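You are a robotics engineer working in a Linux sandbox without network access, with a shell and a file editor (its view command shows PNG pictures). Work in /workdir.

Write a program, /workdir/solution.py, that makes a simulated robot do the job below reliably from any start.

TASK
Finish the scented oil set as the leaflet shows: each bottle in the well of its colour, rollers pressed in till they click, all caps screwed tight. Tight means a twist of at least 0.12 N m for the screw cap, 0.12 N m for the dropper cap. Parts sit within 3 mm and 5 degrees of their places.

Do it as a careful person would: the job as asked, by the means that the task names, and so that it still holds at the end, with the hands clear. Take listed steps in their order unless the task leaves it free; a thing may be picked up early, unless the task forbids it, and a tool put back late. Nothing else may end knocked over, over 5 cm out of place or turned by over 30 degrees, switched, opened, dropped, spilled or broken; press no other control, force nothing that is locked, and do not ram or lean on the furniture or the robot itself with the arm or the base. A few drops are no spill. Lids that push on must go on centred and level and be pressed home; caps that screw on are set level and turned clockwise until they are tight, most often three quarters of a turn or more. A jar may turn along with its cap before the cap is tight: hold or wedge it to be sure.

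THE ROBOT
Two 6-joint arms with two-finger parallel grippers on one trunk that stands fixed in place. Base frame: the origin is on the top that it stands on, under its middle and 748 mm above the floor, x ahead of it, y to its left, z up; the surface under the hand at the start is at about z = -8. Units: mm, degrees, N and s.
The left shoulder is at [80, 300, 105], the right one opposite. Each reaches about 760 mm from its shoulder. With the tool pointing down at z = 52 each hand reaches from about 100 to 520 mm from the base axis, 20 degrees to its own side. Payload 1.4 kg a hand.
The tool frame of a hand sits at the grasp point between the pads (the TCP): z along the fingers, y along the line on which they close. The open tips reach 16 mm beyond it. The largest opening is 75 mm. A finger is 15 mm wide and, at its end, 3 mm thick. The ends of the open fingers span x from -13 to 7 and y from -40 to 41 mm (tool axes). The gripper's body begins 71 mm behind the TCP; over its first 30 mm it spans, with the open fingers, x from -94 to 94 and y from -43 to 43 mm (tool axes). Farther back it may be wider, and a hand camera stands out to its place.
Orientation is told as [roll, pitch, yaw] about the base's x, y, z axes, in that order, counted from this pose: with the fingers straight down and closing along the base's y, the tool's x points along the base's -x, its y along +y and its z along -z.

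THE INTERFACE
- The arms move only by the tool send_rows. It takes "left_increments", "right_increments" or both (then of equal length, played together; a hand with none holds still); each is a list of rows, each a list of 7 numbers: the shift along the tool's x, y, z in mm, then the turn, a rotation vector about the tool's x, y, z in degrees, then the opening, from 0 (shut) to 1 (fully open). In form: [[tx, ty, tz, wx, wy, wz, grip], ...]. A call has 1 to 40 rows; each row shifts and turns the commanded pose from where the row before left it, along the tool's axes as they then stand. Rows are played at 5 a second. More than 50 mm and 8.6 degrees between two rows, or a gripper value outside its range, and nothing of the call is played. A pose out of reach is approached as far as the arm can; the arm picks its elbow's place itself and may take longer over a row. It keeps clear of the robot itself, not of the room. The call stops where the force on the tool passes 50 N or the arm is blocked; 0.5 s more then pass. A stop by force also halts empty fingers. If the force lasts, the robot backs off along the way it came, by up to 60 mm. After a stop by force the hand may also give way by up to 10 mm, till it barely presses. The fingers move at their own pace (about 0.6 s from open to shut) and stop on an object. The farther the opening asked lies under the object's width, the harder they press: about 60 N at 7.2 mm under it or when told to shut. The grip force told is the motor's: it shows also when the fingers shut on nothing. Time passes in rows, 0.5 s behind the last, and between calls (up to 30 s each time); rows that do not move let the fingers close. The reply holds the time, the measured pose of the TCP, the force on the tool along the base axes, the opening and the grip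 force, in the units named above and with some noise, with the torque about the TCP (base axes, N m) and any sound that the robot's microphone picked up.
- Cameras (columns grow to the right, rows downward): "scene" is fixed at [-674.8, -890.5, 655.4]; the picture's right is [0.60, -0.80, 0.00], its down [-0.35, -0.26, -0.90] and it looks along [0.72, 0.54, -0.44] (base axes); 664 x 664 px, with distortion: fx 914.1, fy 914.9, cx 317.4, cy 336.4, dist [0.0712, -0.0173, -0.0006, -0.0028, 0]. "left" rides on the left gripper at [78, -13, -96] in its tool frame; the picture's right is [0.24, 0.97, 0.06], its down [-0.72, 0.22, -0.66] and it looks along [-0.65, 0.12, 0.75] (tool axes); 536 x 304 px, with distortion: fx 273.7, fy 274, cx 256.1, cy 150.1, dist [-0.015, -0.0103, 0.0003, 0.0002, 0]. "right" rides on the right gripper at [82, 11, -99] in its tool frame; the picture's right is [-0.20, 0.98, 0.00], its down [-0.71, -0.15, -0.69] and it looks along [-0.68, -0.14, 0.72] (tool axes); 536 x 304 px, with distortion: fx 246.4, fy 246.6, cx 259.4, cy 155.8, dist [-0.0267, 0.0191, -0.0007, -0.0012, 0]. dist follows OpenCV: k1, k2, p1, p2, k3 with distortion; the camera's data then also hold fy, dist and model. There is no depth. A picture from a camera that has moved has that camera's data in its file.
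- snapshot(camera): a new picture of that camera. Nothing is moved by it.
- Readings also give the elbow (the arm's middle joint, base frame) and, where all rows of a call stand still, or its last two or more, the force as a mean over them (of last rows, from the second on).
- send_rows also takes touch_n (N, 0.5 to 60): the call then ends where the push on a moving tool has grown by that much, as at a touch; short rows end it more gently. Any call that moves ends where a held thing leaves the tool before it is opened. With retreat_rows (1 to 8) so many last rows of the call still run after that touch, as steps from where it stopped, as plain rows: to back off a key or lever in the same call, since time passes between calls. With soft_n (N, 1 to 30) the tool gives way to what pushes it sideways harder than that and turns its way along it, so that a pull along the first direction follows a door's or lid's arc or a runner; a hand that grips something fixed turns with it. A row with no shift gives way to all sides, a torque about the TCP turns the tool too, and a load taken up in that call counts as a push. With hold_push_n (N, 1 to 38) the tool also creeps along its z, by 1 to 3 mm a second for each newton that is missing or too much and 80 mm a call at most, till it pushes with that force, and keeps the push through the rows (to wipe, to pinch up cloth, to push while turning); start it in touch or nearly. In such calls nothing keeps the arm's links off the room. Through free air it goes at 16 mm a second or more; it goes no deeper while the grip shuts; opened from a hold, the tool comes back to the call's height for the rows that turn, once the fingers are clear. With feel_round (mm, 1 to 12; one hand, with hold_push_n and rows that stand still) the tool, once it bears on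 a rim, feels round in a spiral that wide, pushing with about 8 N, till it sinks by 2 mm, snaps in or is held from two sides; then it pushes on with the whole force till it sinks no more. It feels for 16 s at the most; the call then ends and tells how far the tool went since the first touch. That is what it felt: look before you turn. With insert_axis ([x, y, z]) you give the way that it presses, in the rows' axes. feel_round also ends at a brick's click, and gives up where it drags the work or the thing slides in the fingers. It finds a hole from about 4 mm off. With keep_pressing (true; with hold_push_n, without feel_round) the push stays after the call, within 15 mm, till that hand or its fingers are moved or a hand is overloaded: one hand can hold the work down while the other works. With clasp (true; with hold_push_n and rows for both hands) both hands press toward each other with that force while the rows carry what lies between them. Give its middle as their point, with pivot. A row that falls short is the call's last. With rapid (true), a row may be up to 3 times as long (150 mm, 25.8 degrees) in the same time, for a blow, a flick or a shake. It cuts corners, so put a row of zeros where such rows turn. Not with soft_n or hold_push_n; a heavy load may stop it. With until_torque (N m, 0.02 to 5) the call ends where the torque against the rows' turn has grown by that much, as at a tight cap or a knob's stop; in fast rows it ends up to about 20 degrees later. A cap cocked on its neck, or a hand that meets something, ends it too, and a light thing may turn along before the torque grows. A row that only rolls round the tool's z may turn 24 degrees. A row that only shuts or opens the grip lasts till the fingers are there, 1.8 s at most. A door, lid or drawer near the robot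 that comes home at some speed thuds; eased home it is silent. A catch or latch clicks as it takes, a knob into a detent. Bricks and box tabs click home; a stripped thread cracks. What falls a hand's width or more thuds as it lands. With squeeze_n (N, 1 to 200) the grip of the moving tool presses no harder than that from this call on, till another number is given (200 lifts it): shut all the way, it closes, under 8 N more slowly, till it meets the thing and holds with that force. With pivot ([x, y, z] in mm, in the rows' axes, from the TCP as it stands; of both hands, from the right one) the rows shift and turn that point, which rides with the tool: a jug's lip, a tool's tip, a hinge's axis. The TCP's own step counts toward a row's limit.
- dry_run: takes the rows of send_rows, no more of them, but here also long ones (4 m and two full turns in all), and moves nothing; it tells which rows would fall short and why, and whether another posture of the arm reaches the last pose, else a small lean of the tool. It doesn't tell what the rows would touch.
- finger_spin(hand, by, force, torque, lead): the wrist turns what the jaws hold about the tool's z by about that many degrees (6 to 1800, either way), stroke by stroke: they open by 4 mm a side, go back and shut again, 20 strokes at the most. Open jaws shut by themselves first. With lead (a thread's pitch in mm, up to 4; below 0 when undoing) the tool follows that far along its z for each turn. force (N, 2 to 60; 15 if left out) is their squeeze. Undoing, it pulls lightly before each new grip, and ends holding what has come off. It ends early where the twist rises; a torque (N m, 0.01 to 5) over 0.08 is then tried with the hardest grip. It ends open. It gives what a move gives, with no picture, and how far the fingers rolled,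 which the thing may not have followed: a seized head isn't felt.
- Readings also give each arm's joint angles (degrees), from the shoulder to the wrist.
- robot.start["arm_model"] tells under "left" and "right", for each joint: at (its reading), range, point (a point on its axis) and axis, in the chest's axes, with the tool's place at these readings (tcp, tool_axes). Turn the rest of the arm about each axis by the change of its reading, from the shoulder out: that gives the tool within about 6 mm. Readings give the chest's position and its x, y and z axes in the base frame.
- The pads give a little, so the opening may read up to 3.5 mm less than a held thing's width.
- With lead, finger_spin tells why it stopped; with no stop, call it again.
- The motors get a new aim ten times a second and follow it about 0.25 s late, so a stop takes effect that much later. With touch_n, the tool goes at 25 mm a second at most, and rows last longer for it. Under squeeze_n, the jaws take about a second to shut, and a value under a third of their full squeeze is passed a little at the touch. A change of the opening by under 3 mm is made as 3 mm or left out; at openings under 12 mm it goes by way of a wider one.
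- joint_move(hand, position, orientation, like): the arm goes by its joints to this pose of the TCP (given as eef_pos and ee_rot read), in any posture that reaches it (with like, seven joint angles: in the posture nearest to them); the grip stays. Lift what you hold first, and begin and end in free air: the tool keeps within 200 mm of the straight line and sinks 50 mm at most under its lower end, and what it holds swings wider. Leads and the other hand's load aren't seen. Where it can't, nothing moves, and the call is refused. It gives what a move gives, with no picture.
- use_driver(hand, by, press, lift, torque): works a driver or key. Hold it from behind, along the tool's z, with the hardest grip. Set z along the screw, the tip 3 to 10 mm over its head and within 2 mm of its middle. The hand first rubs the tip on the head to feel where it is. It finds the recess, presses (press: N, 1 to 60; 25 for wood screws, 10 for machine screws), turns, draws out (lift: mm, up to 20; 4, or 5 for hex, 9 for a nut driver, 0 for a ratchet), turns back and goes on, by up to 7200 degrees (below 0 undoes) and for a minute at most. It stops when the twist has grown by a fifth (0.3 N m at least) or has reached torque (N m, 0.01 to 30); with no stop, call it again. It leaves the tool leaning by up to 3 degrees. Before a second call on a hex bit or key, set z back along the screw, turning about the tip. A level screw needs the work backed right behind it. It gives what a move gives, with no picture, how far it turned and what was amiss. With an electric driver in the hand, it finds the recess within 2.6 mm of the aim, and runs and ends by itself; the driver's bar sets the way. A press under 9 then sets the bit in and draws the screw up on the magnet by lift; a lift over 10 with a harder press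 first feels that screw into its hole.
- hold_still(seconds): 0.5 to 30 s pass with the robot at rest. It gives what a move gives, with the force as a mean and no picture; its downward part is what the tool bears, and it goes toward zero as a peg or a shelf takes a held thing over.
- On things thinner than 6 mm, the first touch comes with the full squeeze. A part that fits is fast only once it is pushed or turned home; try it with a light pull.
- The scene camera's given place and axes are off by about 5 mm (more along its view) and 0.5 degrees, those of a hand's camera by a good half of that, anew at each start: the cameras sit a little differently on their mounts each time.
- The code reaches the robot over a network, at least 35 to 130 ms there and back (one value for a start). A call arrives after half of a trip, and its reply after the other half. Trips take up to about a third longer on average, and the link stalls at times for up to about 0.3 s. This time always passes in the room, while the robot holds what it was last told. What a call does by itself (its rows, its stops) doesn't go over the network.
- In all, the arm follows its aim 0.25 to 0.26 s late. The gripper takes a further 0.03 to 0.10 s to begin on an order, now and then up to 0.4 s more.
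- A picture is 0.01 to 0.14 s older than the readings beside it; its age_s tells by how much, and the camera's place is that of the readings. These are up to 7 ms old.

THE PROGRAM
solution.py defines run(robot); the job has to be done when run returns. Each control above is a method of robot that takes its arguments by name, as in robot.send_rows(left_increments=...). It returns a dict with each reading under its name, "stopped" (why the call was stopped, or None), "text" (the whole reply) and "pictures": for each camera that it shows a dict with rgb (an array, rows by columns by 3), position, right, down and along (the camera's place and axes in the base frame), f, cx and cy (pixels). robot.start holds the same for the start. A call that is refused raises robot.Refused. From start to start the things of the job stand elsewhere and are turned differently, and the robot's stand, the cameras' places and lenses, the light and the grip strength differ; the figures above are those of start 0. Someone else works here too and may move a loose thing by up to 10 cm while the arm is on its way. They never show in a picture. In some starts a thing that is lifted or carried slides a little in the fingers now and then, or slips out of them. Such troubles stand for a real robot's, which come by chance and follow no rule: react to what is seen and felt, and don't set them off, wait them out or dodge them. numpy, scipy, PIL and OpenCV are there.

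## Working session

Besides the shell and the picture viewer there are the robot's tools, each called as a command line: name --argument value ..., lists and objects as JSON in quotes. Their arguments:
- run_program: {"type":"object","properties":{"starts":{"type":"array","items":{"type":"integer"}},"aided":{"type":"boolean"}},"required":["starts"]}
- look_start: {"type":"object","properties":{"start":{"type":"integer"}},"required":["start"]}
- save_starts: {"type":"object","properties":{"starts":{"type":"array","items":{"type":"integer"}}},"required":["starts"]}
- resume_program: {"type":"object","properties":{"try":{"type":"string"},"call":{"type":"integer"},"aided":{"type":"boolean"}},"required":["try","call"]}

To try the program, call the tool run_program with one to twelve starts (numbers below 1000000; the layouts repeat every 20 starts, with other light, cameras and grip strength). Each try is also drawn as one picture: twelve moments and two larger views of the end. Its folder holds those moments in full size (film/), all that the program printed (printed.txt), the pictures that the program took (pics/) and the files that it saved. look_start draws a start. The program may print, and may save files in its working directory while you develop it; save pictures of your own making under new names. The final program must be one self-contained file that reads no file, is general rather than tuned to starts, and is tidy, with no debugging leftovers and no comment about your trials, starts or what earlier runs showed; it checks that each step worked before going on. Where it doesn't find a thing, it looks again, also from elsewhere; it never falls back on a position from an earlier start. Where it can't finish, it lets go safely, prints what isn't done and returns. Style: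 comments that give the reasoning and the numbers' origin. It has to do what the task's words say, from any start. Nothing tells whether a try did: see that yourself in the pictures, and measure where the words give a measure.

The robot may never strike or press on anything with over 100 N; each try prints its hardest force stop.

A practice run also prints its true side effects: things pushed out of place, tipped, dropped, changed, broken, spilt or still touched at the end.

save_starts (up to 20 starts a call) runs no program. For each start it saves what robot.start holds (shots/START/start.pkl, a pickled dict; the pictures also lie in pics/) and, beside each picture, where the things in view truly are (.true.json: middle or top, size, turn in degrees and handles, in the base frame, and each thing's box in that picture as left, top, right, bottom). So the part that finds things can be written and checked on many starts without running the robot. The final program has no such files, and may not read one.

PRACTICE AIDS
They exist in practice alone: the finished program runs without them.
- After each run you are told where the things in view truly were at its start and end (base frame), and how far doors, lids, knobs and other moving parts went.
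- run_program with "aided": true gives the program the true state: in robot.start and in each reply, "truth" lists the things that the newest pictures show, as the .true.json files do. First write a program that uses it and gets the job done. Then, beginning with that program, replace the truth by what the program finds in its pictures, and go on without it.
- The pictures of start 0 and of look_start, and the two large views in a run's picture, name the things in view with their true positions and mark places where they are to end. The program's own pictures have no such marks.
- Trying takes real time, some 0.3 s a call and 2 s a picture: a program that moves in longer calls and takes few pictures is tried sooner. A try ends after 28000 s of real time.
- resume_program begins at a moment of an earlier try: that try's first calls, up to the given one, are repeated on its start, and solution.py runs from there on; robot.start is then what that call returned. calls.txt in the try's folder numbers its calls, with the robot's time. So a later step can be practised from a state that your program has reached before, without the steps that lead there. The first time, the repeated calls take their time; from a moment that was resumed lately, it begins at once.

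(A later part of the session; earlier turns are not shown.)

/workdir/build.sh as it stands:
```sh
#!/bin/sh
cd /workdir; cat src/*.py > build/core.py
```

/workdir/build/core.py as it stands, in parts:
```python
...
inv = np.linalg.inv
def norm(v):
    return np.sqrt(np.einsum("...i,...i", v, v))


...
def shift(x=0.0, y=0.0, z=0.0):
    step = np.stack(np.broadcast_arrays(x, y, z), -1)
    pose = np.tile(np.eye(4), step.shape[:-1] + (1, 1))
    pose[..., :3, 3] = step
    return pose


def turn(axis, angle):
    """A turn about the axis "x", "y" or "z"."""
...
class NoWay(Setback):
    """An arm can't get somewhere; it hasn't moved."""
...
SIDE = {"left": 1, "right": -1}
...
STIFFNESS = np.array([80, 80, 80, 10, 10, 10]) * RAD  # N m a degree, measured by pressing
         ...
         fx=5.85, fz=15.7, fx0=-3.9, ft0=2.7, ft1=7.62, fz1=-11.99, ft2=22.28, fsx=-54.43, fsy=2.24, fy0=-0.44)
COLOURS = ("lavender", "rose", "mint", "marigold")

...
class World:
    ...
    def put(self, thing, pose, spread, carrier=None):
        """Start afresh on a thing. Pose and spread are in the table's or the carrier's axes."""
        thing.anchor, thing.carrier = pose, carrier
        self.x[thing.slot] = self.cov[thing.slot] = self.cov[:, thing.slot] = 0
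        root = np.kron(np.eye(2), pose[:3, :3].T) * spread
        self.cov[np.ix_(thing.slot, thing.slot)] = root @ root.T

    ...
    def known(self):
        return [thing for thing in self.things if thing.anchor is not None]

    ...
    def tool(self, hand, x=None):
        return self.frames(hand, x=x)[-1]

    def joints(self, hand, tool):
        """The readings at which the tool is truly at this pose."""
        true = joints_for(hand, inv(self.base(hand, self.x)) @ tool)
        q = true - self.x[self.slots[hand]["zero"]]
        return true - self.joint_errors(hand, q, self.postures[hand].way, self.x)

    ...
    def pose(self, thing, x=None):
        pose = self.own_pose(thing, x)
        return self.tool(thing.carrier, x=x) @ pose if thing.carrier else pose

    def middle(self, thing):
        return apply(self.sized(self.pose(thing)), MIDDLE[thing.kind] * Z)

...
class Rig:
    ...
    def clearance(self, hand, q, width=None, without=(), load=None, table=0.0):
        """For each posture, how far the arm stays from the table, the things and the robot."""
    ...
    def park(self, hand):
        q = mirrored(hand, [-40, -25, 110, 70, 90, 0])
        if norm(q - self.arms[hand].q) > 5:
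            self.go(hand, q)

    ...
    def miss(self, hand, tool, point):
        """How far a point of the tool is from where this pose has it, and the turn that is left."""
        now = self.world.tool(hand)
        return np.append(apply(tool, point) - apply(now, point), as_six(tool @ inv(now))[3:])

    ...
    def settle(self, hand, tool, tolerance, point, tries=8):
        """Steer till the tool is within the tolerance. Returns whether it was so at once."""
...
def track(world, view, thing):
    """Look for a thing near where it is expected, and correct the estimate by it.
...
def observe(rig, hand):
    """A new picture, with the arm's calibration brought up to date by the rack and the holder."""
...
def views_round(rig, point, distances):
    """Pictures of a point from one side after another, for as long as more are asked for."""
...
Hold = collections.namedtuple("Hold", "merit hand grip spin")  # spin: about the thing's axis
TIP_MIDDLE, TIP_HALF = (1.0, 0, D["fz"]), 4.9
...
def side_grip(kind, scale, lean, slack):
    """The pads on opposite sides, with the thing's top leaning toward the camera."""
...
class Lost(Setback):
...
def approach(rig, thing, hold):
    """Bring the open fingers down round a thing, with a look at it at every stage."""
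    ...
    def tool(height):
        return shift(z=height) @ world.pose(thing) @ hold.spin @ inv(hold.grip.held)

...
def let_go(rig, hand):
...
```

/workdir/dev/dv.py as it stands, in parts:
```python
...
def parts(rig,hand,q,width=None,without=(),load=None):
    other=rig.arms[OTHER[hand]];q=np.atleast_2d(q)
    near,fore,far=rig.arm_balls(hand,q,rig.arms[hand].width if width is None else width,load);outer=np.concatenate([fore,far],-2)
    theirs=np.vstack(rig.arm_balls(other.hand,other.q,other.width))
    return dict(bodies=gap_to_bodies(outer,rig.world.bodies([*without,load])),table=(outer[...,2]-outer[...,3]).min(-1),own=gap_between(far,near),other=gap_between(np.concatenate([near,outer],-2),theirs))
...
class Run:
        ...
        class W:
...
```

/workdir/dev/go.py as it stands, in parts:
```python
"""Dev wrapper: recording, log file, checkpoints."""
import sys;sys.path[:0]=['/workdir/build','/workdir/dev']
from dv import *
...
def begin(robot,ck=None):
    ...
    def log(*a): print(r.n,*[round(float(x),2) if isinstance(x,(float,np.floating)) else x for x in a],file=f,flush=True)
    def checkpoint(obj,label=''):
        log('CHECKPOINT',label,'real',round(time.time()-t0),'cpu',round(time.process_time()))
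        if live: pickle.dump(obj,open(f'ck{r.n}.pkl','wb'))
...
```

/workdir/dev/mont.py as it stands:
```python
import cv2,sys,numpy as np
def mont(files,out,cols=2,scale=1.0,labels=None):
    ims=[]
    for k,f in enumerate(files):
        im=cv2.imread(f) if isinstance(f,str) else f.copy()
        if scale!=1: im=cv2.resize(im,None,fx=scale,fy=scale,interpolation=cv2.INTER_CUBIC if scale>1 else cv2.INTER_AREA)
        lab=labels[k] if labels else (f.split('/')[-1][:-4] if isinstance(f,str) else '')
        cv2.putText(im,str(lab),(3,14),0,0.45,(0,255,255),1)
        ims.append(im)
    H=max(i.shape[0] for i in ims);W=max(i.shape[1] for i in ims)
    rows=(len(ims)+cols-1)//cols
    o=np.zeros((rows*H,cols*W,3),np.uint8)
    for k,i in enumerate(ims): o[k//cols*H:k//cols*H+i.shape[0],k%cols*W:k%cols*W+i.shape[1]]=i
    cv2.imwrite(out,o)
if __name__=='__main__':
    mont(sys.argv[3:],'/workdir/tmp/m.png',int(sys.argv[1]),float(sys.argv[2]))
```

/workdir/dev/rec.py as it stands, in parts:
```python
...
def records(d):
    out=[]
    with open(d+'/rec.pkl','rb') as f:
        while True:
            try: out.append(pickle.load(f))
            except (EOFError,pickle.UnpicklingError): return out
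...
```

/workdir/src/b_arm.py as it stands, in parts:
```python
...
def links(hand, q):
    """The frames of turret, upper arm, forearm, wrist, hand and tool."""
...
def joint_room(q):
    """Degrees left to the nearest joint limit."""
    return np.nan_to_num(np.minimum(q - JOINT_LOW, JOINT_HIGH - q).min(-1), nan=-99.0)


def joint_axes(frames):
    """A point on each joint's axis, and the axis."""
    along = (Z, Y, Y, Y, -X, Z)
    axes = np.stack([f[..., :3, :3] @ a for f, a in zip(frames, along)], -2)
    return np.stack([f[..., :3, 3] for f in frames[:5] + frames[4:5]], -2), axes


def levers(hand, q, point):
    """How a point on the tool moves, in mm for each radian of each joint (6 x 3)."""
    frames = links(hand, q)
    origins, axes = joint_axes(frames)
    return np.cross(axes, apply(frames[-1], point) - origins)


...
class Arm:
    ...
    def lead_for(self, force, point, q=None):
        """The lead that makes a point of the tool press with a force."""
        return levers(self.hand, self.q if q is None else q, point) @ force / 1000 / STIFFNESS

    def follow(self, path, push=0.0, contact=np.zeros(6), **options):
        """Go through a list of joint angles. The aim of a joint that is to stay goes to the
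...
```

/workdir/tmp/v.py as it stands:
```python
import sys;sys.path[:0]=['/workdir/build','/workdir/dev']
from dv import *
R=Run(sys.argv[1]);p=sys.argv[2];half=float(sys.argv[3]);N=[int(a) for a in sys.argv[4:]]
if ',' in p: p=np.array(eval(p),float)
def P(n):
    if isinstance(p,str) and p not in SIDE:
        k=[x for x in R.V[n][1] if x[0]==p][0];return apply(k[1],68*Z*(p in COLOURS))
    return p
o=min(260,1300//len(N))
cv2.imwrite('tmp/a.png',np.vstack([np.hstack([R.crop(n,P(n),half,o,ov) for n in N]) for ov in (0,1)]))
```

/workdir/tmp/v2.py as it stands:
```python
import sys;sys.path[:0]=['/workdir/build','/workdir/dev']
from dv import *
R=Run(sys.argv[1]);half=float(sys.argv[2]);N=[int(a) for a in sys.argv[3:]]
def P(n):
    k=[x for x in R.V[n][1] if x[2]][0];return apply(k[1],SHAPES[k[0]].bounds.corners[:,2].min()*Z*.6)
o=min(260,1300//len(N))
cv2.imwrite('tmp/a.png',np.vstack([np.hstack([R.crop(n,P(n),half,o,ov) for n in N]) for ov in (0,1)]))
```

View /workdir/tmp/a.png

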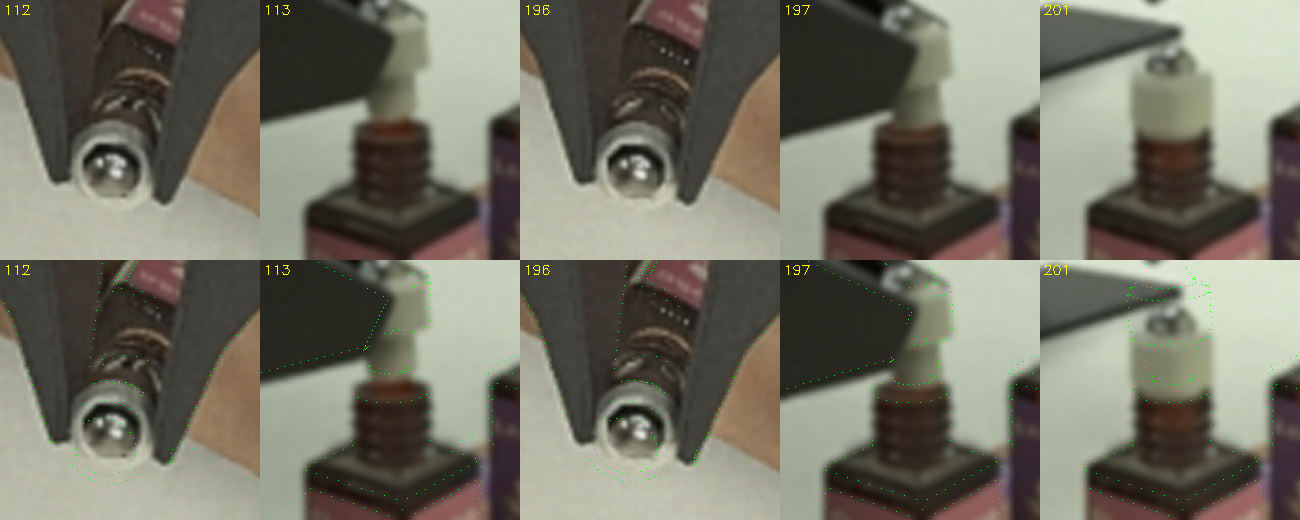

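```bash
cd /workdir; python3 tmp/v2.py 018_start10 20 64 103 222 235 63
```

```text
(no output)
```

View /workdir/tmp/a.png

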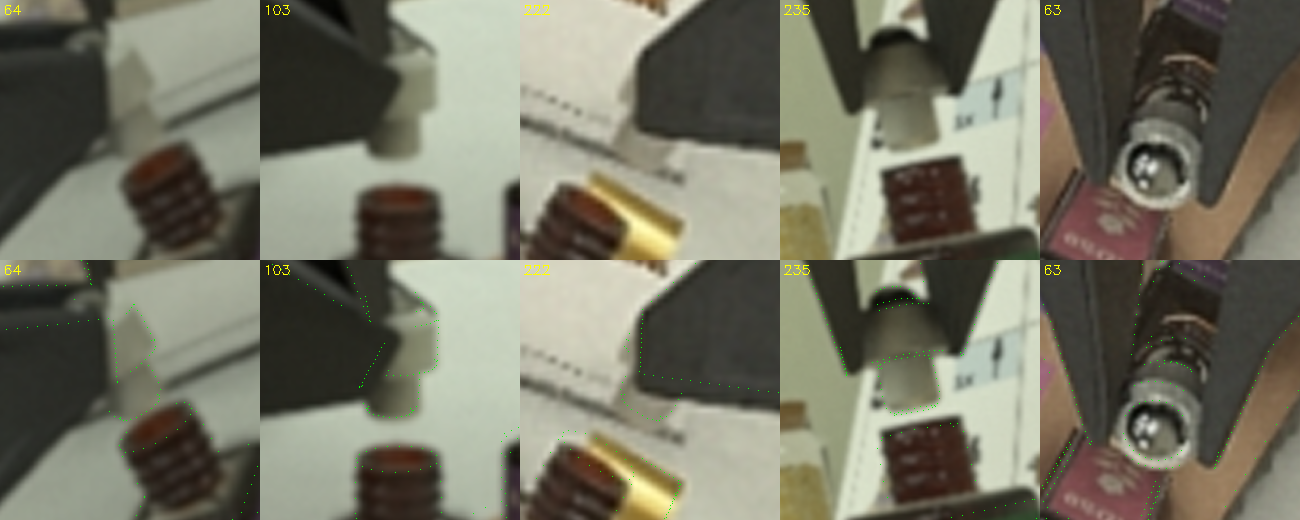

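```bash
cd /workdir; cat > src/j_fasten.py <<'E'


# ----------------------------------------------------------------------------------------
# Pressing and screwing, with a grip from straight above: the wrist is too soft for it aslant.
# ----------------------------------------------------------------------------------------
def upright_stroke(rig, thing):
    """The hand that can turn a thing farthest about its axis: its holds, 6 degrees apart and
    clockwise as seen from above."""
    world, strokes = rig.world, []
    grip = side_grip(thing.kind, world.scale, 0, 10)
    spins = turn("z", -np.arange(0, 720, 6))
    for hand in SIDE:
        q = world.joints(hand, shift(z=[0, 6])[:, None] @ world.pose(thing) @ spins @ inv(grip.held))
        good = (joint_room(q).min(0) > 2) & (np.abs(np.diff(q[0, :, 5], prepend=0)) < 30)
        if good.any():
            good[good] = rig.clearance(hand, q[0, good], grip.opening, stack_of(world, thing)) > 6
        for run in np.split(np.arange(len(good)), np.nonzero(~good)[0]):
            strokes.append([Hold(joint_room(q[0, k]), hand, grip, spins[k]) for k in run if good[k]])
    stroke = max(strokes, key=lambda stroke: sum(min(hold.merit, 12) for hold in stroke))
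    log("stroke", len(stroke), stroke and stroke[0].hand, np.round([hold.merit for hold in stroke[::3]]))  # DEV
    if len(stroke) < 5:
        raise NoWay(f"no grip from above on the {thing.kind}")
    return stroke


def stack_of(world, thing):
    """A thing, and all that it sits on or in."""
    return [other for other in world.known() if other.kind not in ("rack", "holder")
            and norm((world.middle(other) - world.middle(thing))[:2]) < 10]


def wrench(arm, point):
    """Force and torque (N m) that a point of the tool exerts, from how far the joints are held back."""
    torques = STIFFNESS * (arm.aim - arm.q - arm.droop - arm.way * arm.friction)
    effect = np.hstack([levers(arm.hand, arm.q, point) / 1000, joint_axes(links(arm.hand, arm.q))[1]])
    return np.linalg.solve(effect, torques)
E
./build.sh; cat > solution.py <<'E'
import sys;sys.path[:0]=['/workdir/build','/workdir/dev']
from go import *
def tr(r,k): return [(t['centre'],t.get('turn',t.get('yaw'))) for t in r.truth if t['name'].startswith(k)]
def run(robot):
    t=time.time();r,rig=begin(robot,'/workdir/runs/018_start10/ck353.pkl');w=rig.world;log=core.log
    for c in COLOURS:
        w.put(rig.parts[c][0],w.pose(rig.rack)@shift(*w.scale*rig.wells[c]),[.35,.35,.1,.15,.15,1])
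    J=((rig.parts['roller'][0],'lavender',70),(rig.parts['roller'][1],'rose',70),(rig.parts['roller'][2],'mint',70),(rig.parts['dropper'][0],'marigold',65))
    for b,c,z0 in J: w.put(b,w.pose(rig.parts[c][0])@shift(z=w.scale*z0),[.6,.6,2,0,0,0])
    for b,c,z0 in J[::3]:
        for v in itertools.islice(views_round(rig,w.middle(b),[150,165,195]),5):
            for x in J: track(w,v,rig.parts[x[1]][0]);track(w,v,x[0])
    rig.park('left');rig.park('right');core.checkpoint(rig,'seen')
    for b,c,z0 in J:
        S=upright_stroke(rig,b);h=max(S,key=lambda h:h.merit) if b.kind=='roller' else S[0];arm=rig.arms[h.hand]
        approach(rig,b,h);core.checkpoint(rig,'at '+c)
        if b.kind=='roller':
            arm.grip(0,squeeze_n=200);q=arm.q;T=w.tool(h.hand)
            for f in (4,8,12,16,20,24,28,32,36,20,8,0):
                arm.follow([q],push=arm.lead_for(-f*Z,TIP_MIDDLE,q),contact=None)
                log('press',f,(w.tool(h.hand)-T)[:3,3],arm.force,arm.width,arm.sounds,[k for k in arm.reply if 'left' not in k and 'right' not in k] if arm.sounds else '');arm.sounds=''
        else:
            for k in range(3):
                arm.grip(0,squeeze_n=18);z=w.tool(h.hand)[2,3]
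                for i in range(1,len(S),4):
                    Tn=np.array([w.pose(b)@x.spin@inv(x.grip.held) for x in S[i:i+4]]);Tn[:,2,3]=w.tool(h.hand)[2,3];Q=w.joints(h.hand,Tn)
                    arm.follow(list(Q),push=arm.lead_for(-4*Z,TIP_MIDDLE,Q),contact=None);W=wrench(arm,TIP_MIDDLE)
                    log('turn',i,rig.miss(h.hand,Tn[-1],TIP_MIDDLE)[[0,1,5]],w.tool(h.hand)[2,3]-z,W[[0,1,2,5]],arm.moment[2],arm.width,arm.sounds)
                observe(rig,h.hand);log(tr(r,'drop'))
                arm.follow([arm.q],contact=None);arm.grip(h.grip.opening)
                if W[5]<-.2: break
                arm.follow(list(w.joints(h.hand,np.array([w.pose(b)@x.spin@inv(x.grip.held) for x in S[::-1]]))))
                rig.settle(h.hand,w.pose(b)@h.spin@inv(h.grip.held),(.9,.9,.8,2,2,2),TIP_MIDDLE)
        let_go(rig,h.hand);track(w,observe(rig,h.hand),b);log(tr(r,b.kind));rig.park(h.hand);core.checkpoint(rig,c)
    print(round(time.time()-t),r.n,[t for t in r.truth if 'drop' in t['name']])
E
```

```text
(no output)
```

resume_program --try "018_start10" --call 731 --aided true

```text
start 10: the program crashed; ended at 1070 s after 112 calls; force stops 0; side effects: scent marigold cap is still touched; picture: runs/019_start10/film.png
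truly, at the start (base frame, mm): lavender oil bottle middle [255.0, 235.0, 27.0], turned 10.0 degrees; rose oil bottle middle [319.0, 339.0, 27.0], turned 52.0 degrees; mint oil bottle middle [399.0, 252.0, 27.0], turned 139.0 degrees; marigold oil bottle middle [455.0, 400.0, 28.0], turned -13.0 degrees; roller insert middle [247.0, -318.0, 1.0], turned 64.0 degrees; screw cap middle [282.0, -129.0, 5.0], turned -19.0 degrees; roller insert middle [273.0, -78.0, 1.0], turned -137.0 degrees; screw cap middle [206.0, 87.0, 5.0], turned -159.0 degrees; roller insert middle [224.0, -81.0, 1.0], turned 156.0 degrees; screw cap middle [453.0, -19.0, 5.0], turned -117.0 degrees; dropper cap middle [427.0, -319.0, 6.0], turned -45.0 degrees; leaflet middle [618.0, 139.0, 131.0], turned -86.0 degrees; lavender jar middle [618.0, -433.0, 57.0], turned -55.0 degrees; mint jar middle [703.0, -341.0, 68.0], turned -145.0 degrees; camomile jar middle [672.0, 576.0, 68.0], turned -111.0 degrees
truly, at the end (base frame, mm): lavender oil bottle middle [312.0, 189.0, 32.0], turned -1.0 degrees; rose oil bottle middle [312.0, 132.0, 32.0], turned 89.0 degrees; mint oil bottle middle [311.0, 75.0, 32.0], turned 179.0 degrees; marigold oil bottle middle [311.0, 19.0, 34.0], turned 0.0 degrees; roller insert middle [311.0, 75.0, 67.0], turned -142.0 degrees; screw cap middle [282.0, -129.0, 5.0], turned -19.0 degrees; roller insert middle [312.0, 132.0, 67.0], turned -159.0 degrees; screw cap middle [208.0, 84.0, 5.0], turned -69.0 degrees; roller insert middle [312.0, 189.0, 67.0], turned 69.0 degrees; screw cap middle [453.0, -19.0, 5.0], turned -117.0 degrees; dropper cap middle [311.0, 19.0, 62.0], turned -163.0 degrees; leaflet middle [618.0, 139.0, 131.0], turned -86.0 degrees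; lavender jar middle [618.0, -433.0, 57.0], turned -55.0 degrees
Traceback (most recent call last):
  File "solution.py", line 27, in run
    arm.follow(list(Q),push=arm.lead_for(-4*Z,TIP_MIDDLE,Q),contact=None);W=wrench(arm,TIP_MIDDLE)
                            ~~~~~~~~~~~~^^^^^^^^^^^^^^^^^^^
  File "/workdir/build/core.py", line 265, in lead_for
    return levers(self.hand, self.q if q is None else q, point) @ force / 1000 / STIFFNESS
           ~~~~~~^^^^^^^^^^^^^^^^^^^^^^^^^^^^^^^^^^^^^^^^^^^^^^
  File "/workdir/build/core.py", line 160, in levers
    return np.cross(axes, apply(frames[-1], point) - origins)
                          ~~~~~~~~~~~~~~~~~~~~~~~~~^~~~~~~~~
ValueError: operands could not be broadcast together with shapes (4,3) (4,6,3)
```

```bash
cd /workdir; dev/lg 019_start10 0 200 'press|stroke' | cut -c1-130; dev/lg 019_start10 0 23 'roller|dropper' | awk '$7>40' | head -12 | cut -c1-80; sed -i 's/apply(frames\[-1\], point) - origins/apply(frames[-1], point)[..., None, :] - origins/' src/b_arm.py; ./build.sh; python3 tmp/v.py 019_start10 lavender 19 2 4 6 8 10; cp tmp/a.png tmp/b.png;  python3 tmp/v.py 019_start10 marigold 32 12 14 16 18 20; python3 -c "
import cv2,numpy as np
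cv2.imwrite('tmp/a.png',np.vstack([cv2.imread('tmp/b.png'),cv2.imread('tmp/a.png')[260:]]))"; ls runs/019_start10
```

```text
21 stroke 41 left [6. 20. 20. 20. 19. 19. 19. 19. 19. 19. 19. 20. 20. 10.]
31 press 4 [.12 .99 -.38] [-.7 .2 3.9] 12.4 
32 press 8 [.42 1.76 -.66] [.6 .2 6.2] 12.4 
33 press 12 [.34 2.44 -1.87] [-.1 .1 8.8] 12.4 
34 press 16 [.45 2.62 -2.15] [1. .4 13.5] 12.4 
35 press 20 [.33 2.61 -2.23] [1.5 -.4 15.7] 12.4 
36 press 24 [.53 3.3 -2.52] [1.5 .9 18.8] 12.4 
37 press 28 [-.55 3.5 -3.93] [1. -1.5 22.6] 12.4 
38 press 32 [-1.15 4.37 -6.5] [0. -.4 24.1] 12.4 
39 press 36 [-1.5 4.48 -7.39] [.1 -.5 25.8] 12.4 
40 press 20 [.13 3.48 -2.91] [.6 -1. 16.2] 12.4 
41 press 8 [.28 2.65 -2.32] [-1. .5 7.8] 12.4 
42 press 0 [-.28 1.17 -1.36] [-.9 -.1 .5] 12.4 
47 stroke 40 left [8. 19. 19. 18. 18. 17. 17. 17. 17. 18. 18. 19. 19. 7.]
60 press 4 [.21 .9 -.38] [1.8 0. 2.4] 12.4 
61 press 8 [-.24 .41 -1.77] [.8 0. 5.1] 12.4 
62 press 12 [-.15 .61 -1.86] [1.5 -1.6 7.7] 12.4 
63 press 16 [-.19 .76 -2.35] [2.5 -.2 12.5] 12.4 
64 press 20 [.22 1.26 -2.94] [-.6 .1 17.4] 12.4 
65 press 24 [.01 1.44 -3.14] [.2 -1. 19.3] 12.4 
66 press 28 [-.97 1.86 -4.55] [-.7 -.2 21.9] 12.4 
67 press 32 [-1.64 2.34 -7.46] [.8 -1.1 24.] 12.4 
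68 press 36 [-1.92 2.69 -9.12] [.4 -.4 28.1] 12.4 
69 press 20 [-.57 1.53 -3.77] [0. .7 15.] 12.4 
70 press 8 [.38 .29 -2.86] [-2.5 1.5 5.6] 12.4 
71 press 0 [.14 -.81 -1.48] [2.4 -1.9 -1.1] 12.4 
76 stroke 22 left [5. 18. 17. 16. 15. 15. 14. 14.]
86 press 4 [.41 .4 -.48] [-.3 .4 2.5] 12.4 
87 press 8 [.02 1.2 -1.57] [2.2 -1.5 7.] 12.4 
88 press 12 [.52 2. -1.75] [1.8 -1. 9.1] 12.4 
89 press 16 [-.17 1.19 -2.56] [0. 1.2 12.4] 12.4 
90 press 20 [-.12 1.09 -2.85] [1.3 -2.3 16.1] 12.4 
91 press 24 [-.46 .66 -3.35] [.1 .7 19.1] 12.4 
92 press 28 [-1.24 2.27 -4.45] [-1.8 -.3 21.7] 12.4 
93 press 32 [-1. 3.03 -7.06] [.2 -1.4 26.2] 12.4 
94 press 36 [-.79 4.04 -9.25] [-1.2 -1.4 27.9] 12.4 
95 press 20 [.35 2. -3.39] [.4 1.3 16.9] 12.4 
96 press 8 [.54 1.5 -2.5] [-1.4 1.6 5.6] 12.4 
97 press 0 [-1.16 -.22 -1.35] [-2.2 2. -2.1] 12.4 
102 stroke 41 left [3. 15. 14. 12. 11. 10. 9. 9. 9. 10. 12. 13. 15. 8.]
2 left roller [.53 .54 .96] 117 1 [-.41 -.34 -.63 0. 0. 0.]
2 left roller [.55 .56 .96] 118 0 [-0. .25 -.99 0. 0. 0.]
2 left roller [.53 .54 .95] 88 0 [-.24 .01 -.19 0. 0. -0.]
4 left roller [.4 .41 .96] 92 2 [-.19 .05 .14 0. 0. 0.]
4 left roller [.45 .46 .95] 54 1 [-.3 .35 .44 0. 0. -0.]
6 left roller [.53 .54 .97] 86 2 [-.04 -.04 .1 0. 0. 0.]
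6 left roller [.54 .55 .94] 92 1 [-.04 .01 .1 0. 0. 0.]
8 left roller [.35 .36 .94] 92 1 [-.02 .01 -.02 0. 0. 0.]
8 left roller [.45 .47 .93] 63 5 [.03 .09 .14 0. 0. -0.]
10 left roller [.43 .44 .96] 92 1 [.05 .03 -.02 0. 0. -0.]
12 left roller [.56 .62 .8] 91 1 [.2 -.26 -.19 0. 0. 0.]
12 left dropper [.5 .56 .81] 106 1 [.07 -.22 1.78 0. 0. 0.]
calls.txt
ck102.pkl
ck111.pkl
ck21.pkl
ck29.pkl
ck47.pkl
ck58.pkl
ck76.pkl
ck84.pkl
core_used.txt
film
film.png
from.txt
log.txt
pics
printed.txt
rec.pkl
solution.py
views.pkl
```

```bash
cd /workdir; python3 - <<'E'
import sys;sys.path[:0]=['/workdir/build','/workdir/dev']
from dv import *
for d in ('018','019'):
    R=records(f'runs/{d}_start10');K=set(R[31][2]) if d=='019' else set(R[1][2])
    for n,r in enumerate(R):
        if n and r[0]=='send_rows' and (set(r[2])-K): print(d,n,{k:r[2][k] for k in set(r[2])-K})
print(R[33][2]['text'])
E
```

```text
018 2 {'right_mean force': [0.93, 0.26, 0.88], 'left_mean force': [1.8, 0.35, 1.71]}
018 9 {'right_mean force': [-0.44, -0.65, 0.9], 'left_mean force': [1.8, 0.26, 1.75]}
018 14 {"left joints allow a turn about the tool's z of": [60.0, -170.0]}
018 32 {'right_mean force': [-0.33, -0.94, 0.68], 'left_mean force': [1.15, 0.4, 1.31]}
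018 35 {"left joints allow a turn about the tool's z of": [130.0, -130.0]}
018 37 {"left joints allow a turn about the tool's z of": [100.0, -140.0]}
018 38 {"left joints allow a turn about the tool's z of": [100.0, -140.0], 'right_mean force': [0.81, -0.06, -0.31], 'left_mean force': [-0.15, 0.41, 0.38]}
018 40 {"left joints allow a turn about the tool's z of": [110.0, -130.0]}
018 42 {"left joints allow a turn about the tool's z of": [110.0, -130.0]}
018 43 {"left joints allow a turn about the tool's z of": [110.0, -130.0]}
018 44 {"left joints allow a turn about the tool's z of": [80.0, -130.0]}
018 46 {"left joints allow a turn about the tool's z of": [100.0, -140.0]}
018 47 {"left joints allow a turn about the tool's z of": [100.0, -140.0]}
018 48 {"left joints allow a turn about the tool's z of": [100.0, -140.0]}
018 49 {"left joints allow a turn about the tool's z of": [100.0, -140.0]}
018 50 {"left joints allow a turn about the tool's z of": [100.0, -140.0]}
018 51 {"left joints allow a turn about the tool's z of": [100.0, -140.0]}
018 52 {"left joints allow a turn about the tool's z of": [100.0, -140.0], 'right_mean force': [1.04, 0.18, -0.15], 'left_mean force': [0.14, -1.1, -0.09]}
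018 53 {"left joints allow a turn about the tool's z of": [100.0, -140.0]}
018 55 {"left joints allow a turn about the tool's z of": [230.0, -20.0]}
018 56 {"left joints allow a turn about the tool's z of": [230.0, -20.0]}
018 60 {"left joints allow a turn about the tool's z of": [230.0, -20.0]}
018 61 {"left joints allow a turn about the tool's z of": [230.0, -20.0]}
018 62 {"left joints allow a turn about the tool's z of": [230.0, -20.0]}
018 65 {"left joints allow a turn about the tool's z of": [230.0, -20.0]}
018 66 {"left joints allow a turn about the tool's z of": [230.0, -20.0]}
018 67 {"left joints allow a turn about the tool's z of": [230.0, -20.0]}
018 68 {"left joints allow a turn about the tool's z of": [230.0, -20.0]}
018 69 {"left joints allow a turn about the tool's z of": [230.0, -20.0]}
018 70 {"left joints allow a turn about the tool's z of": [230.0, -20.0]}
018 71 {"left joints allow a turn about the tool's z of": [230.0, -20.0]}
018 72 {"left joints allow a turn about the tool's z of": [230.0, -20.0]}
018 73 {"left joints allow a turn about the tool's z of": [230.0, -20.0]}
018 74 {"left joints allow a turn about the tool's z of": [230.0, -20.0]}
018 75 {"left joints allow a turn about the tool's z of": [230.0, -20.0]}
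018 76 {"left joints allow a turn about the tool's z of": [230.0, -20.0]}
018 77 {"left joints allow a turn about the tool's z of": [230.0, -20.0]}
018 80 {"left joints allow a turn about the tool's z of": [230.0, -20.0]}
018 81 {"left joints allow a turn about the tool's z of": [230.0, -20.0], 'right_mean force': [-1.18, -2.92, -0.52], 'left_mean force': [0.38, 0.62, -0.11]}
018 82 {"left joints allow a turn about the tool's z of": [230.0, -20.0]}
018 85 {"left joints allow a turn about the tool's z of": [130.0, -130.0]}
018 86 {"left joints allow a turn about the tool's z of": [30.0, -210.0]}
018 87 {"left joints allow a turn about the tool's z of": [30.0, -210.0], 'right_mean force': [0.98, 0.01, 1.16], 'left_mean force': [-0.33, 0.31, 0.8]}
018 89 {"left joints allow a turn about the tool's z of": [30.0, -210.0]}
018 91 {"left joints allow a turn about the tool's z of": [30.0, -210.0]}
018 92 {"left joints allow a turn about the tool's z of": [30.0, -210.0]}
018 93 {"left joints allow a turn about the tool's z of": [30.0, -210.0]}
018 95 {"left joints allow a turn about the tool's z of": [30.0, -210.0]}
018 96 {"left joints allow a turn about the tool's z of": [30.0, -210.0], 'right_mean force': [1.15, -0.06, 0.84], 'left_mean force': [-0.3, 0.3, 0.36]}
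018 97 {"left joints allow a turn about the tool's z of": [30.0, -210.0]}
018 99 {"left joints allow a turn about the tool's z of": [20.0, -230.0]}
018 100 {"left joints allow a turn about the tool's z of": [20.0, -230.0]}
018 104 {"left joints allow a turn about the tool's z of": [20.0, -230.0]}
018 105 {"left joints allow a turn about the tool's z of": [20.0, -230.0]}
018 106 {"left joints allow a turn about the tool's z of": [20.0, -230.0]}
018 107 {"left joints allow a turn about the tool's z of": [20.0, -230.0]}
018 110 {"left joints allow a turn about the tool's z of": [20.0, -230.0]}
018 111 {"left joints allow a turn about the tool's z of": [20.0, -230.0]}
018 114 {"left joints allow a turn about the tool's z of": [20.0, -230.0]}
018 115 {"left joints allow a turn about the tool's z of": [20.0, -230.0]}
018 116 {"left joints allow a turn about the tool's z of": [20.0, -230.0]}
018 117 {"left joints allow a turn about the tool's z of": [20.0, -230.0]}
018 118 {"left joints allow a turn about the tool's z of": [20.0, -230.0]}
018 119 {"left joints allow a turn about the tool's z of": [20.0, -220.0]}
018 120 {"left joints allow a turn about the tool's z of": [20.0, -230.0]}
018 121 {"left joints allow a turn about the tool's z of": [20.0, -230.0]}
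018 122 {"left joints allow a turn about the tool's z of": [20.0, -220.0]}
018 123 {"left joints allow a turn about the tool's z of": [20.0, -220.0]}
018 124 {"left joints allow a turn about the tool's z of": [20.0, -220.0]}
018 125 {"left joints allow a turn about the tool's z of": [20.0, -220.0]}
018 126 {"left joints allow a turn about the tool's z of": [20.0, -220.0]}
018 127 {"left joints allow a turn about the tool's z of": [20.0, -220.0]}
018 128 {"left joints allow a turn about the tool's z of": [20.0, -220.0]}
018 131 {"left joints allow a turn about the tool's z of": [20.0, -220.0]}
018 132 {"left joints allow a turn about the tool's z of": [20.0, -220.0]}
018 135 {"left joints allow a turn about the tool's z of": [20.0, -220.0]}
018 138 {"left joints allow a turn about the tool's z of": [20.0, -220.0]}
018 139 {"left joints allow a turn about the tool's z of": [20.0, -220.0]}
018 140 {"left joints allow a turn about the tool's z of": [20.0, -220.0]}
018 141 {"left joints allow a turn about the tool's z of": [30.0, -220.0]}
018 142 {"left joints allow a turn about the tool's z of": [20.0, -220.0]}
018 143 {"left joints allow a turn about the tool's z of": [20.0, -220.0]}
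018 146 {"left joints allow a turn about the tool's z of": [20.0, -230.0]}
018 147 {"left joints allow a turn about the tool's z of": [20.0, -230.0]}
018 148 {"left joints allow a turn about the tool's z of": [20.0, -220.0]}
018 151 {"left joints allow a turn about the tool's z of": [20.0, -220.0]}
018 152 {"left joints allow a turn about the tool's z of": [20.0, -230.0]}
018 153 {"left joints allow a turn about the tool's z of": [20.0, -220.0]}
018 154 {"left joints allow a turn about the tool's z of": [20.0, -220.0]}
018 155 {"left joints allow a turn about the tool's z of": [20.0, -220.0]}
018 156 {"left joints allow a turn about the tool's z of": [20.0, -220.0]}
018 157 {"left joints allow a turn about the tool's z of": [20.0, -220.0]}
018 158 {"left joints allow a turn about the tool's z of": [20.0, -220.0]}
018 161 {"left joints allow a turn about the tool's z of": [20.0, -230.0]}
018 162 {"left joints allow a turn about the tool's z of": [20.0, -230.0]}
018 163 {"left joints allow a turn about the tool's z of": [20.0, -230.0]}
018 164 {"left joints allow a turn about the tool's z of": [20.0, -230.0]}
018 165 {"left joints allow a turn about the tool's z of": [20.0, -230.0]}
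018 168 {"left joints allow a turn about the tool's z of": [20.0, -230.0]}
018 169 {"left joints allow a turn about the tool's z of": [20.0, -230.0]}
018 170 {"left joints allow a turn about the tool's z of": [20.0, -220.0]}
018 171 {"left joints allow a turn about the tool's z of": [20.0, -220.0]}
018 174 {"left joints allow a turn about the tool's z of": [20.0, -220.0]}
018 175 {"left joints allow a turn about the tool's z of": [20.0, -220.0]}
018 176 {"left joints allow a turn about the tool's z of": [20.0, -220.0]}
018 177 {"left joints allow a turn about the tool's z of": [20.0, -220.0]}
018 178 {"left joints allow a turn about the tool's z of": [20.0, -220.0]}
018 179 {"left joints allow a turn about the tool's z of": [20.0, -220.0]}
018 180 {"left joints allow a turn about the tool's z of": [20.0, -220.0]}
018 181 {"left joints allow a turn about the tool's z of": [20.0, -220.0]}
018 182 {"left joints allow a turn about the tool's z of": [20.0, -220.0]}
018 183 {"left joints allow a turn about the tool's z of": [20.0, -220.0]}
018 184 {"left joints allow a turn about the tool's z of": [20.0, -220.0]}
018 185 {"left joints allow a turn about the tool's z of": [20.0, -220.0]}
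018 186 {"left joints allow a turn about the tool's z of": [20.0, -220.0]}
018 187 {"left joints allow a turn about the tool's z of": [20.0, -220.0]}
018 188 {"left joints allow a turn about the tool's z of": [20.0, -220.0]}
018 189 {"left joints allow a turn about the tool's z of": [20.0, -220.0]}
018 190 {"left joints allow a turn about the tool's z of": [20.0, -220.0]}
018 191 {"left joints allow a turn about the tool's z of": [20.0, -220.0]}
018 192 {"left joints allow a turn about the tool's z of": [20.0, -220.0]}
018 193 {"left joints allow a turn about the tool's z of": [20.0, -220.0]}
018 194 {"left joints allow a turn about the tool's z of": [20.0, -220.0]}
018 195 {"left joints allow a turn about the tool's z of": [20.0, -220.0]}
018 198 {"left joints allow a turn about the tool's z of": [20.0, -220.0]}
018 199 {"left joints allow a turn about the tool's z of": [20.0, -220.0], 'right_mean force': [-3.59, -3.07, -1.49], 'left_mean force': [-0.1, -0.45, 0.31]}
018 200 {"left joints allow a turn about the tool's z of": [20.0, -220.0]}
018 203 {"left joints allow a turn about the tool's z of": [130.0, -130.0]}
018 205 {'right_mean force': [-0.16, 0.31, 0.86], 'left_mean force': [0.49, -0.52, -1.8]}
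018 215 {'right_mean force': [0.46, 0.09, -0.1], 'left_mean force': [0.5, -0.64, -1.71]}
018 220 {"left joints allow a turn about the tool's z of": [150.0, -100.0]}
018 248 {'right_mean force': [-0.47, -0.19, 0.26], 'left_mean force': [0.79, -0.06, 1.32]}
018 251 {"left joints allow a turn about the tool's z of": [130.0, -130.0]}
018 254 {'right_mean force': [-4.47, 0.23, -0.84], 'left_mean force': [-0.5, -1.34, -2.19]}
018 261 {'right_mean force': [-0.49, -0.09, 0.62], 'left_mean force': [-0.64, -1.41, -2.15]}
018 266 {"left joints allow a turn about the tool's z of": [0.0, -250.0]}
018 284 {'right_mean force': [0.23, 0.43, 1.3], 'left_mean force': [0.16, 0.45, 0.31]}
018 287 {"left joints allow a turn about the tool's z of": [130.0, -130.0]}
018 289 {"left joints allow a turn about the tool's z of": [100.0, -140.0]}
018 290 {"left joints allow a turn about the tool's z of": [100.0, -140.0], 'right_mean force': [1.17, -0.22, 1.06], 'left_mean force': [-0.07, 1.01, 0.62]}
018 292 {"left joints allow a turn about the tool's z of": [100.0, -140.0]}
018 294 {"left joints allow a turn about the tool's z of": [100.0, -140.0]}
018 296 {"left joints allow a turn about the tool's z of": [100.0, -140.0]}
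018 297 {"left joints allow a turn about the tool's z of": [100.0, -140.0]}
018 298 {"left joints allow a turn about the tool's z of": [100.0, -140.0]}
018 299 {"left joints allow a turn about the tool's z of": [100.0, -140.0]}
018 300 {"left joints allow a turn about the tool's z of": [100.0, -140.0]}
018 301 {"left joints allow a turn about the tool's z of": [100.0, -140.0]}
018 302 {"left joints allow a turn about the tool's z of": [100.0, -140.0]}
018 303 {"left joints allow a turn about the tool's z of": [100.0, -140.0], 'right_mean force': [1.6, -0.47, 0.98], 'left_mean force': [0.5, -1.58, -0.39]}
018 304 {"left joints allow a turn about the tool's z of": [100.0, -140.0]}
018 306 {"left joints allow a turn about the tool's z of": [10.0, -230.0]}
018 307 {"left joints allow a turn about the tool's z of": [10.0, -230.0]}
018 311 {"left joints allow a turn about the tool's z of": [10.0, -230.0]}
018 312 {"left joints allow a turn about the tool's z of": [10.0, -230.0]}
018 313 {"left joints allow a turn about the tool's z of": [10.0, -230.0]}
018 314 {"left joints allow a turn about the tool's z of": [10.0, -230.0]}
018 315 {"left joints allow a turn about the tool's z of": [10.0, -230.0]}
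018 316 {"left joints allow a turn about the tool's z of": [10.0, -230.0]}
018 319 {"left joints allow a turn about the tool's z of": [10.0, -230.0]}
018 320 {"left joints allow a turn about the tool's z of": [10.0, -230.0]}
018 321 {"left joints allow a turn about the tool's z of": [10.0, -230.0]}
018 322 {"left joints allow a turn about the tool's z of": [10.0, -230.0]}
018 323 {"left joints allow a turn about the tool's z of": [10.0, -230.0]}
018 324 {"left joints allow a turn about the tool's z of": [10.0, -230.0]}
018 325 {"left joints allow a turn about the tool's z of": [10.0, -230.0]}
018 326 {"left joints allow a turn about the tool's z of": [10.0, -230.0]}
018 327 {"left joints allow a turn about the tool's z of": [10.0, -230.0]}
018 328 {"left joints allow a turn about the tool's z of": [10.0, -230.0]}
018 329 {"left joints allow a turn about the tool's z of": [10.0, -230.0]}
018 330 {"left joints allow a turn about the tool's z of": [10.0, -230.0]}
018 331 {"left joints allow a turn about the tool's z of": [10.0, -230.0]}
018 332 {"left joints allow a turn about the tool's z of": [10.0, -230.0]}
018 333 {"left joints allow a turn about the tool's z of": [10.0, -230.0]}
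018 334 {"left joints allow a turn about the tool's z of": [10.0, -230.0]}
018 335 {"left joints allow a turn about the tool's z of": [10.0, -230.0]}
018 336 {"left joints allow a turn about the tool's z of": [10.0, -230.0]}
018 337 {"left joints allow a turn about the tool's z of": [10.0, -230.0]}
018 338 {"left joints allow a turn about the tool's z of": [10.0, -230.0]}
018 339 {"left joints allow a turn about the tool's z of": [10.0, -230.0]}
018 340 {"left joints allow a turn about the tool's z of": [10.0, -230.0]}
018 341 {"left joints allow a turn about the tool's z of": [10.0, -230.0]}
018 342 {"left joints allow a turn about the tool's z of": [10.0, -230.0]}
018 343 {"left joints allow a turn about the tool's z of": [10.0, -230.0]}
018 344 {"left joints allow a turn about the tool's z of": [10.0, -230.0]}
018 345 {"left joints allow a turn about the tool's z of": [10.0, -230.0]}
018 348 {"left joints allow a turn about the tool's z of": [10.0, -230.0]}
018 349 {"left joints allow a turn about the tool's z of": [10.0, -230.0], 'right_mean force': [-3.22, -0.55, 0.17], 'left_mean force': [-0.11, 0.32, -0.07]}
018 350 {"left joints allow a turn about the tool's z of": [10.0, -230.0]}
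018 353 {"left joints allow a turn about the tool's z of": [130.0, -130.0]}
019 23 {'right_mean force': [1.14, -0.11, 1.58], 'left_mean force': [-0.99, 0.46, -0.78]}
019 30 {'right_mean force': [0.81, -0.47, 1.37], 'left_mean force': [0.15, 0.28, 0.87]}
019 33 {'heard': 'snap'}
019 44 {'right_mean force': [1.19, -0.42, 1.51], 'left_mean force': [1.26, -0.7, 0.4]}
019 49 {'right_mean force': [1.36, -0.49, 1.38], 'left_mean force': [-2.33, 1.48, -1.42]}
019 59 {'right_mean force': [0.91, -0.61, 1.7], 'left_mean force': [0.04, 0.12, 0.79]}
019 61 {'heard': 'snap'}
019 73 {'right_mean force': [1.07, -0.19, 1.86], 'left_mean force': [-1.56, 0.51, -0.92]}
019 78 {'right_mean force': [1.28, -0.54, 1.57], 'left_mean force': [-2.58, 2.26, -1.77]}
019 85 {'right_mean force': [1.44, -0.58, 1.66], 'left_mean force': [-0.89, 0.41, 0.23]}
019 87 {'heard': 'snap'}
019 99 {'right_mean force': [0.88, -0.36, 1.42], 'left_mean force': [0.22, 0.07, -0.1]}
019 104 {'right_mean force': [1.11, -0.24, 1.42], 'left_mean force': [-2.18, 2.19, -2.1]}
019 112 {'right_mean force': [1.24, -0.3, 1.75], 'left_mean force': [-1.07, 1.2, 0.11]}
t: 992.1
left_eef_pos: [314.0, 192.1, 80.6]
left_ee_rot: [1.6, 0.8, 78.3]
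left_force: [-0.1, 0.1, 8.8]
left_moment: [-0.04, -0.05, 0.0]
left_grip_width: 12.4
left_grasp_force: 55.9
left_joint angles: [13.3, 2.1, 0.0, 112.8, 66.7, 89.2, 91.6]
left_elbow: [89.0, 292.9, 369.0]
right_eef_pos: [218.5, -436.2, 194.4]
right_ee_rot: [0.0, -25.1, -39.6]
right_force: [1.6, -1.0, 1.9]
right_moment: [0.02, 0.02, 0.03]
right_grip_width: 31.9
right_grasp_force: 0.1
right_joint angles: [-40.9, -24.7, 0.0, 108.5, 71.1, 89.4, -1.2]
right_elbow: [-7.8, -241.0, 344.9]
left joints allow a turn about the tool's z of: [220.0, -20.0]
chest position: [-0.1, 0.2, 105.0]
chest axes: [[1.0, 0.0, 0.0001], [0.0, 1.0, 0.0001], [-0.0001, -0.0001, 1.0]]
heard: snap
```

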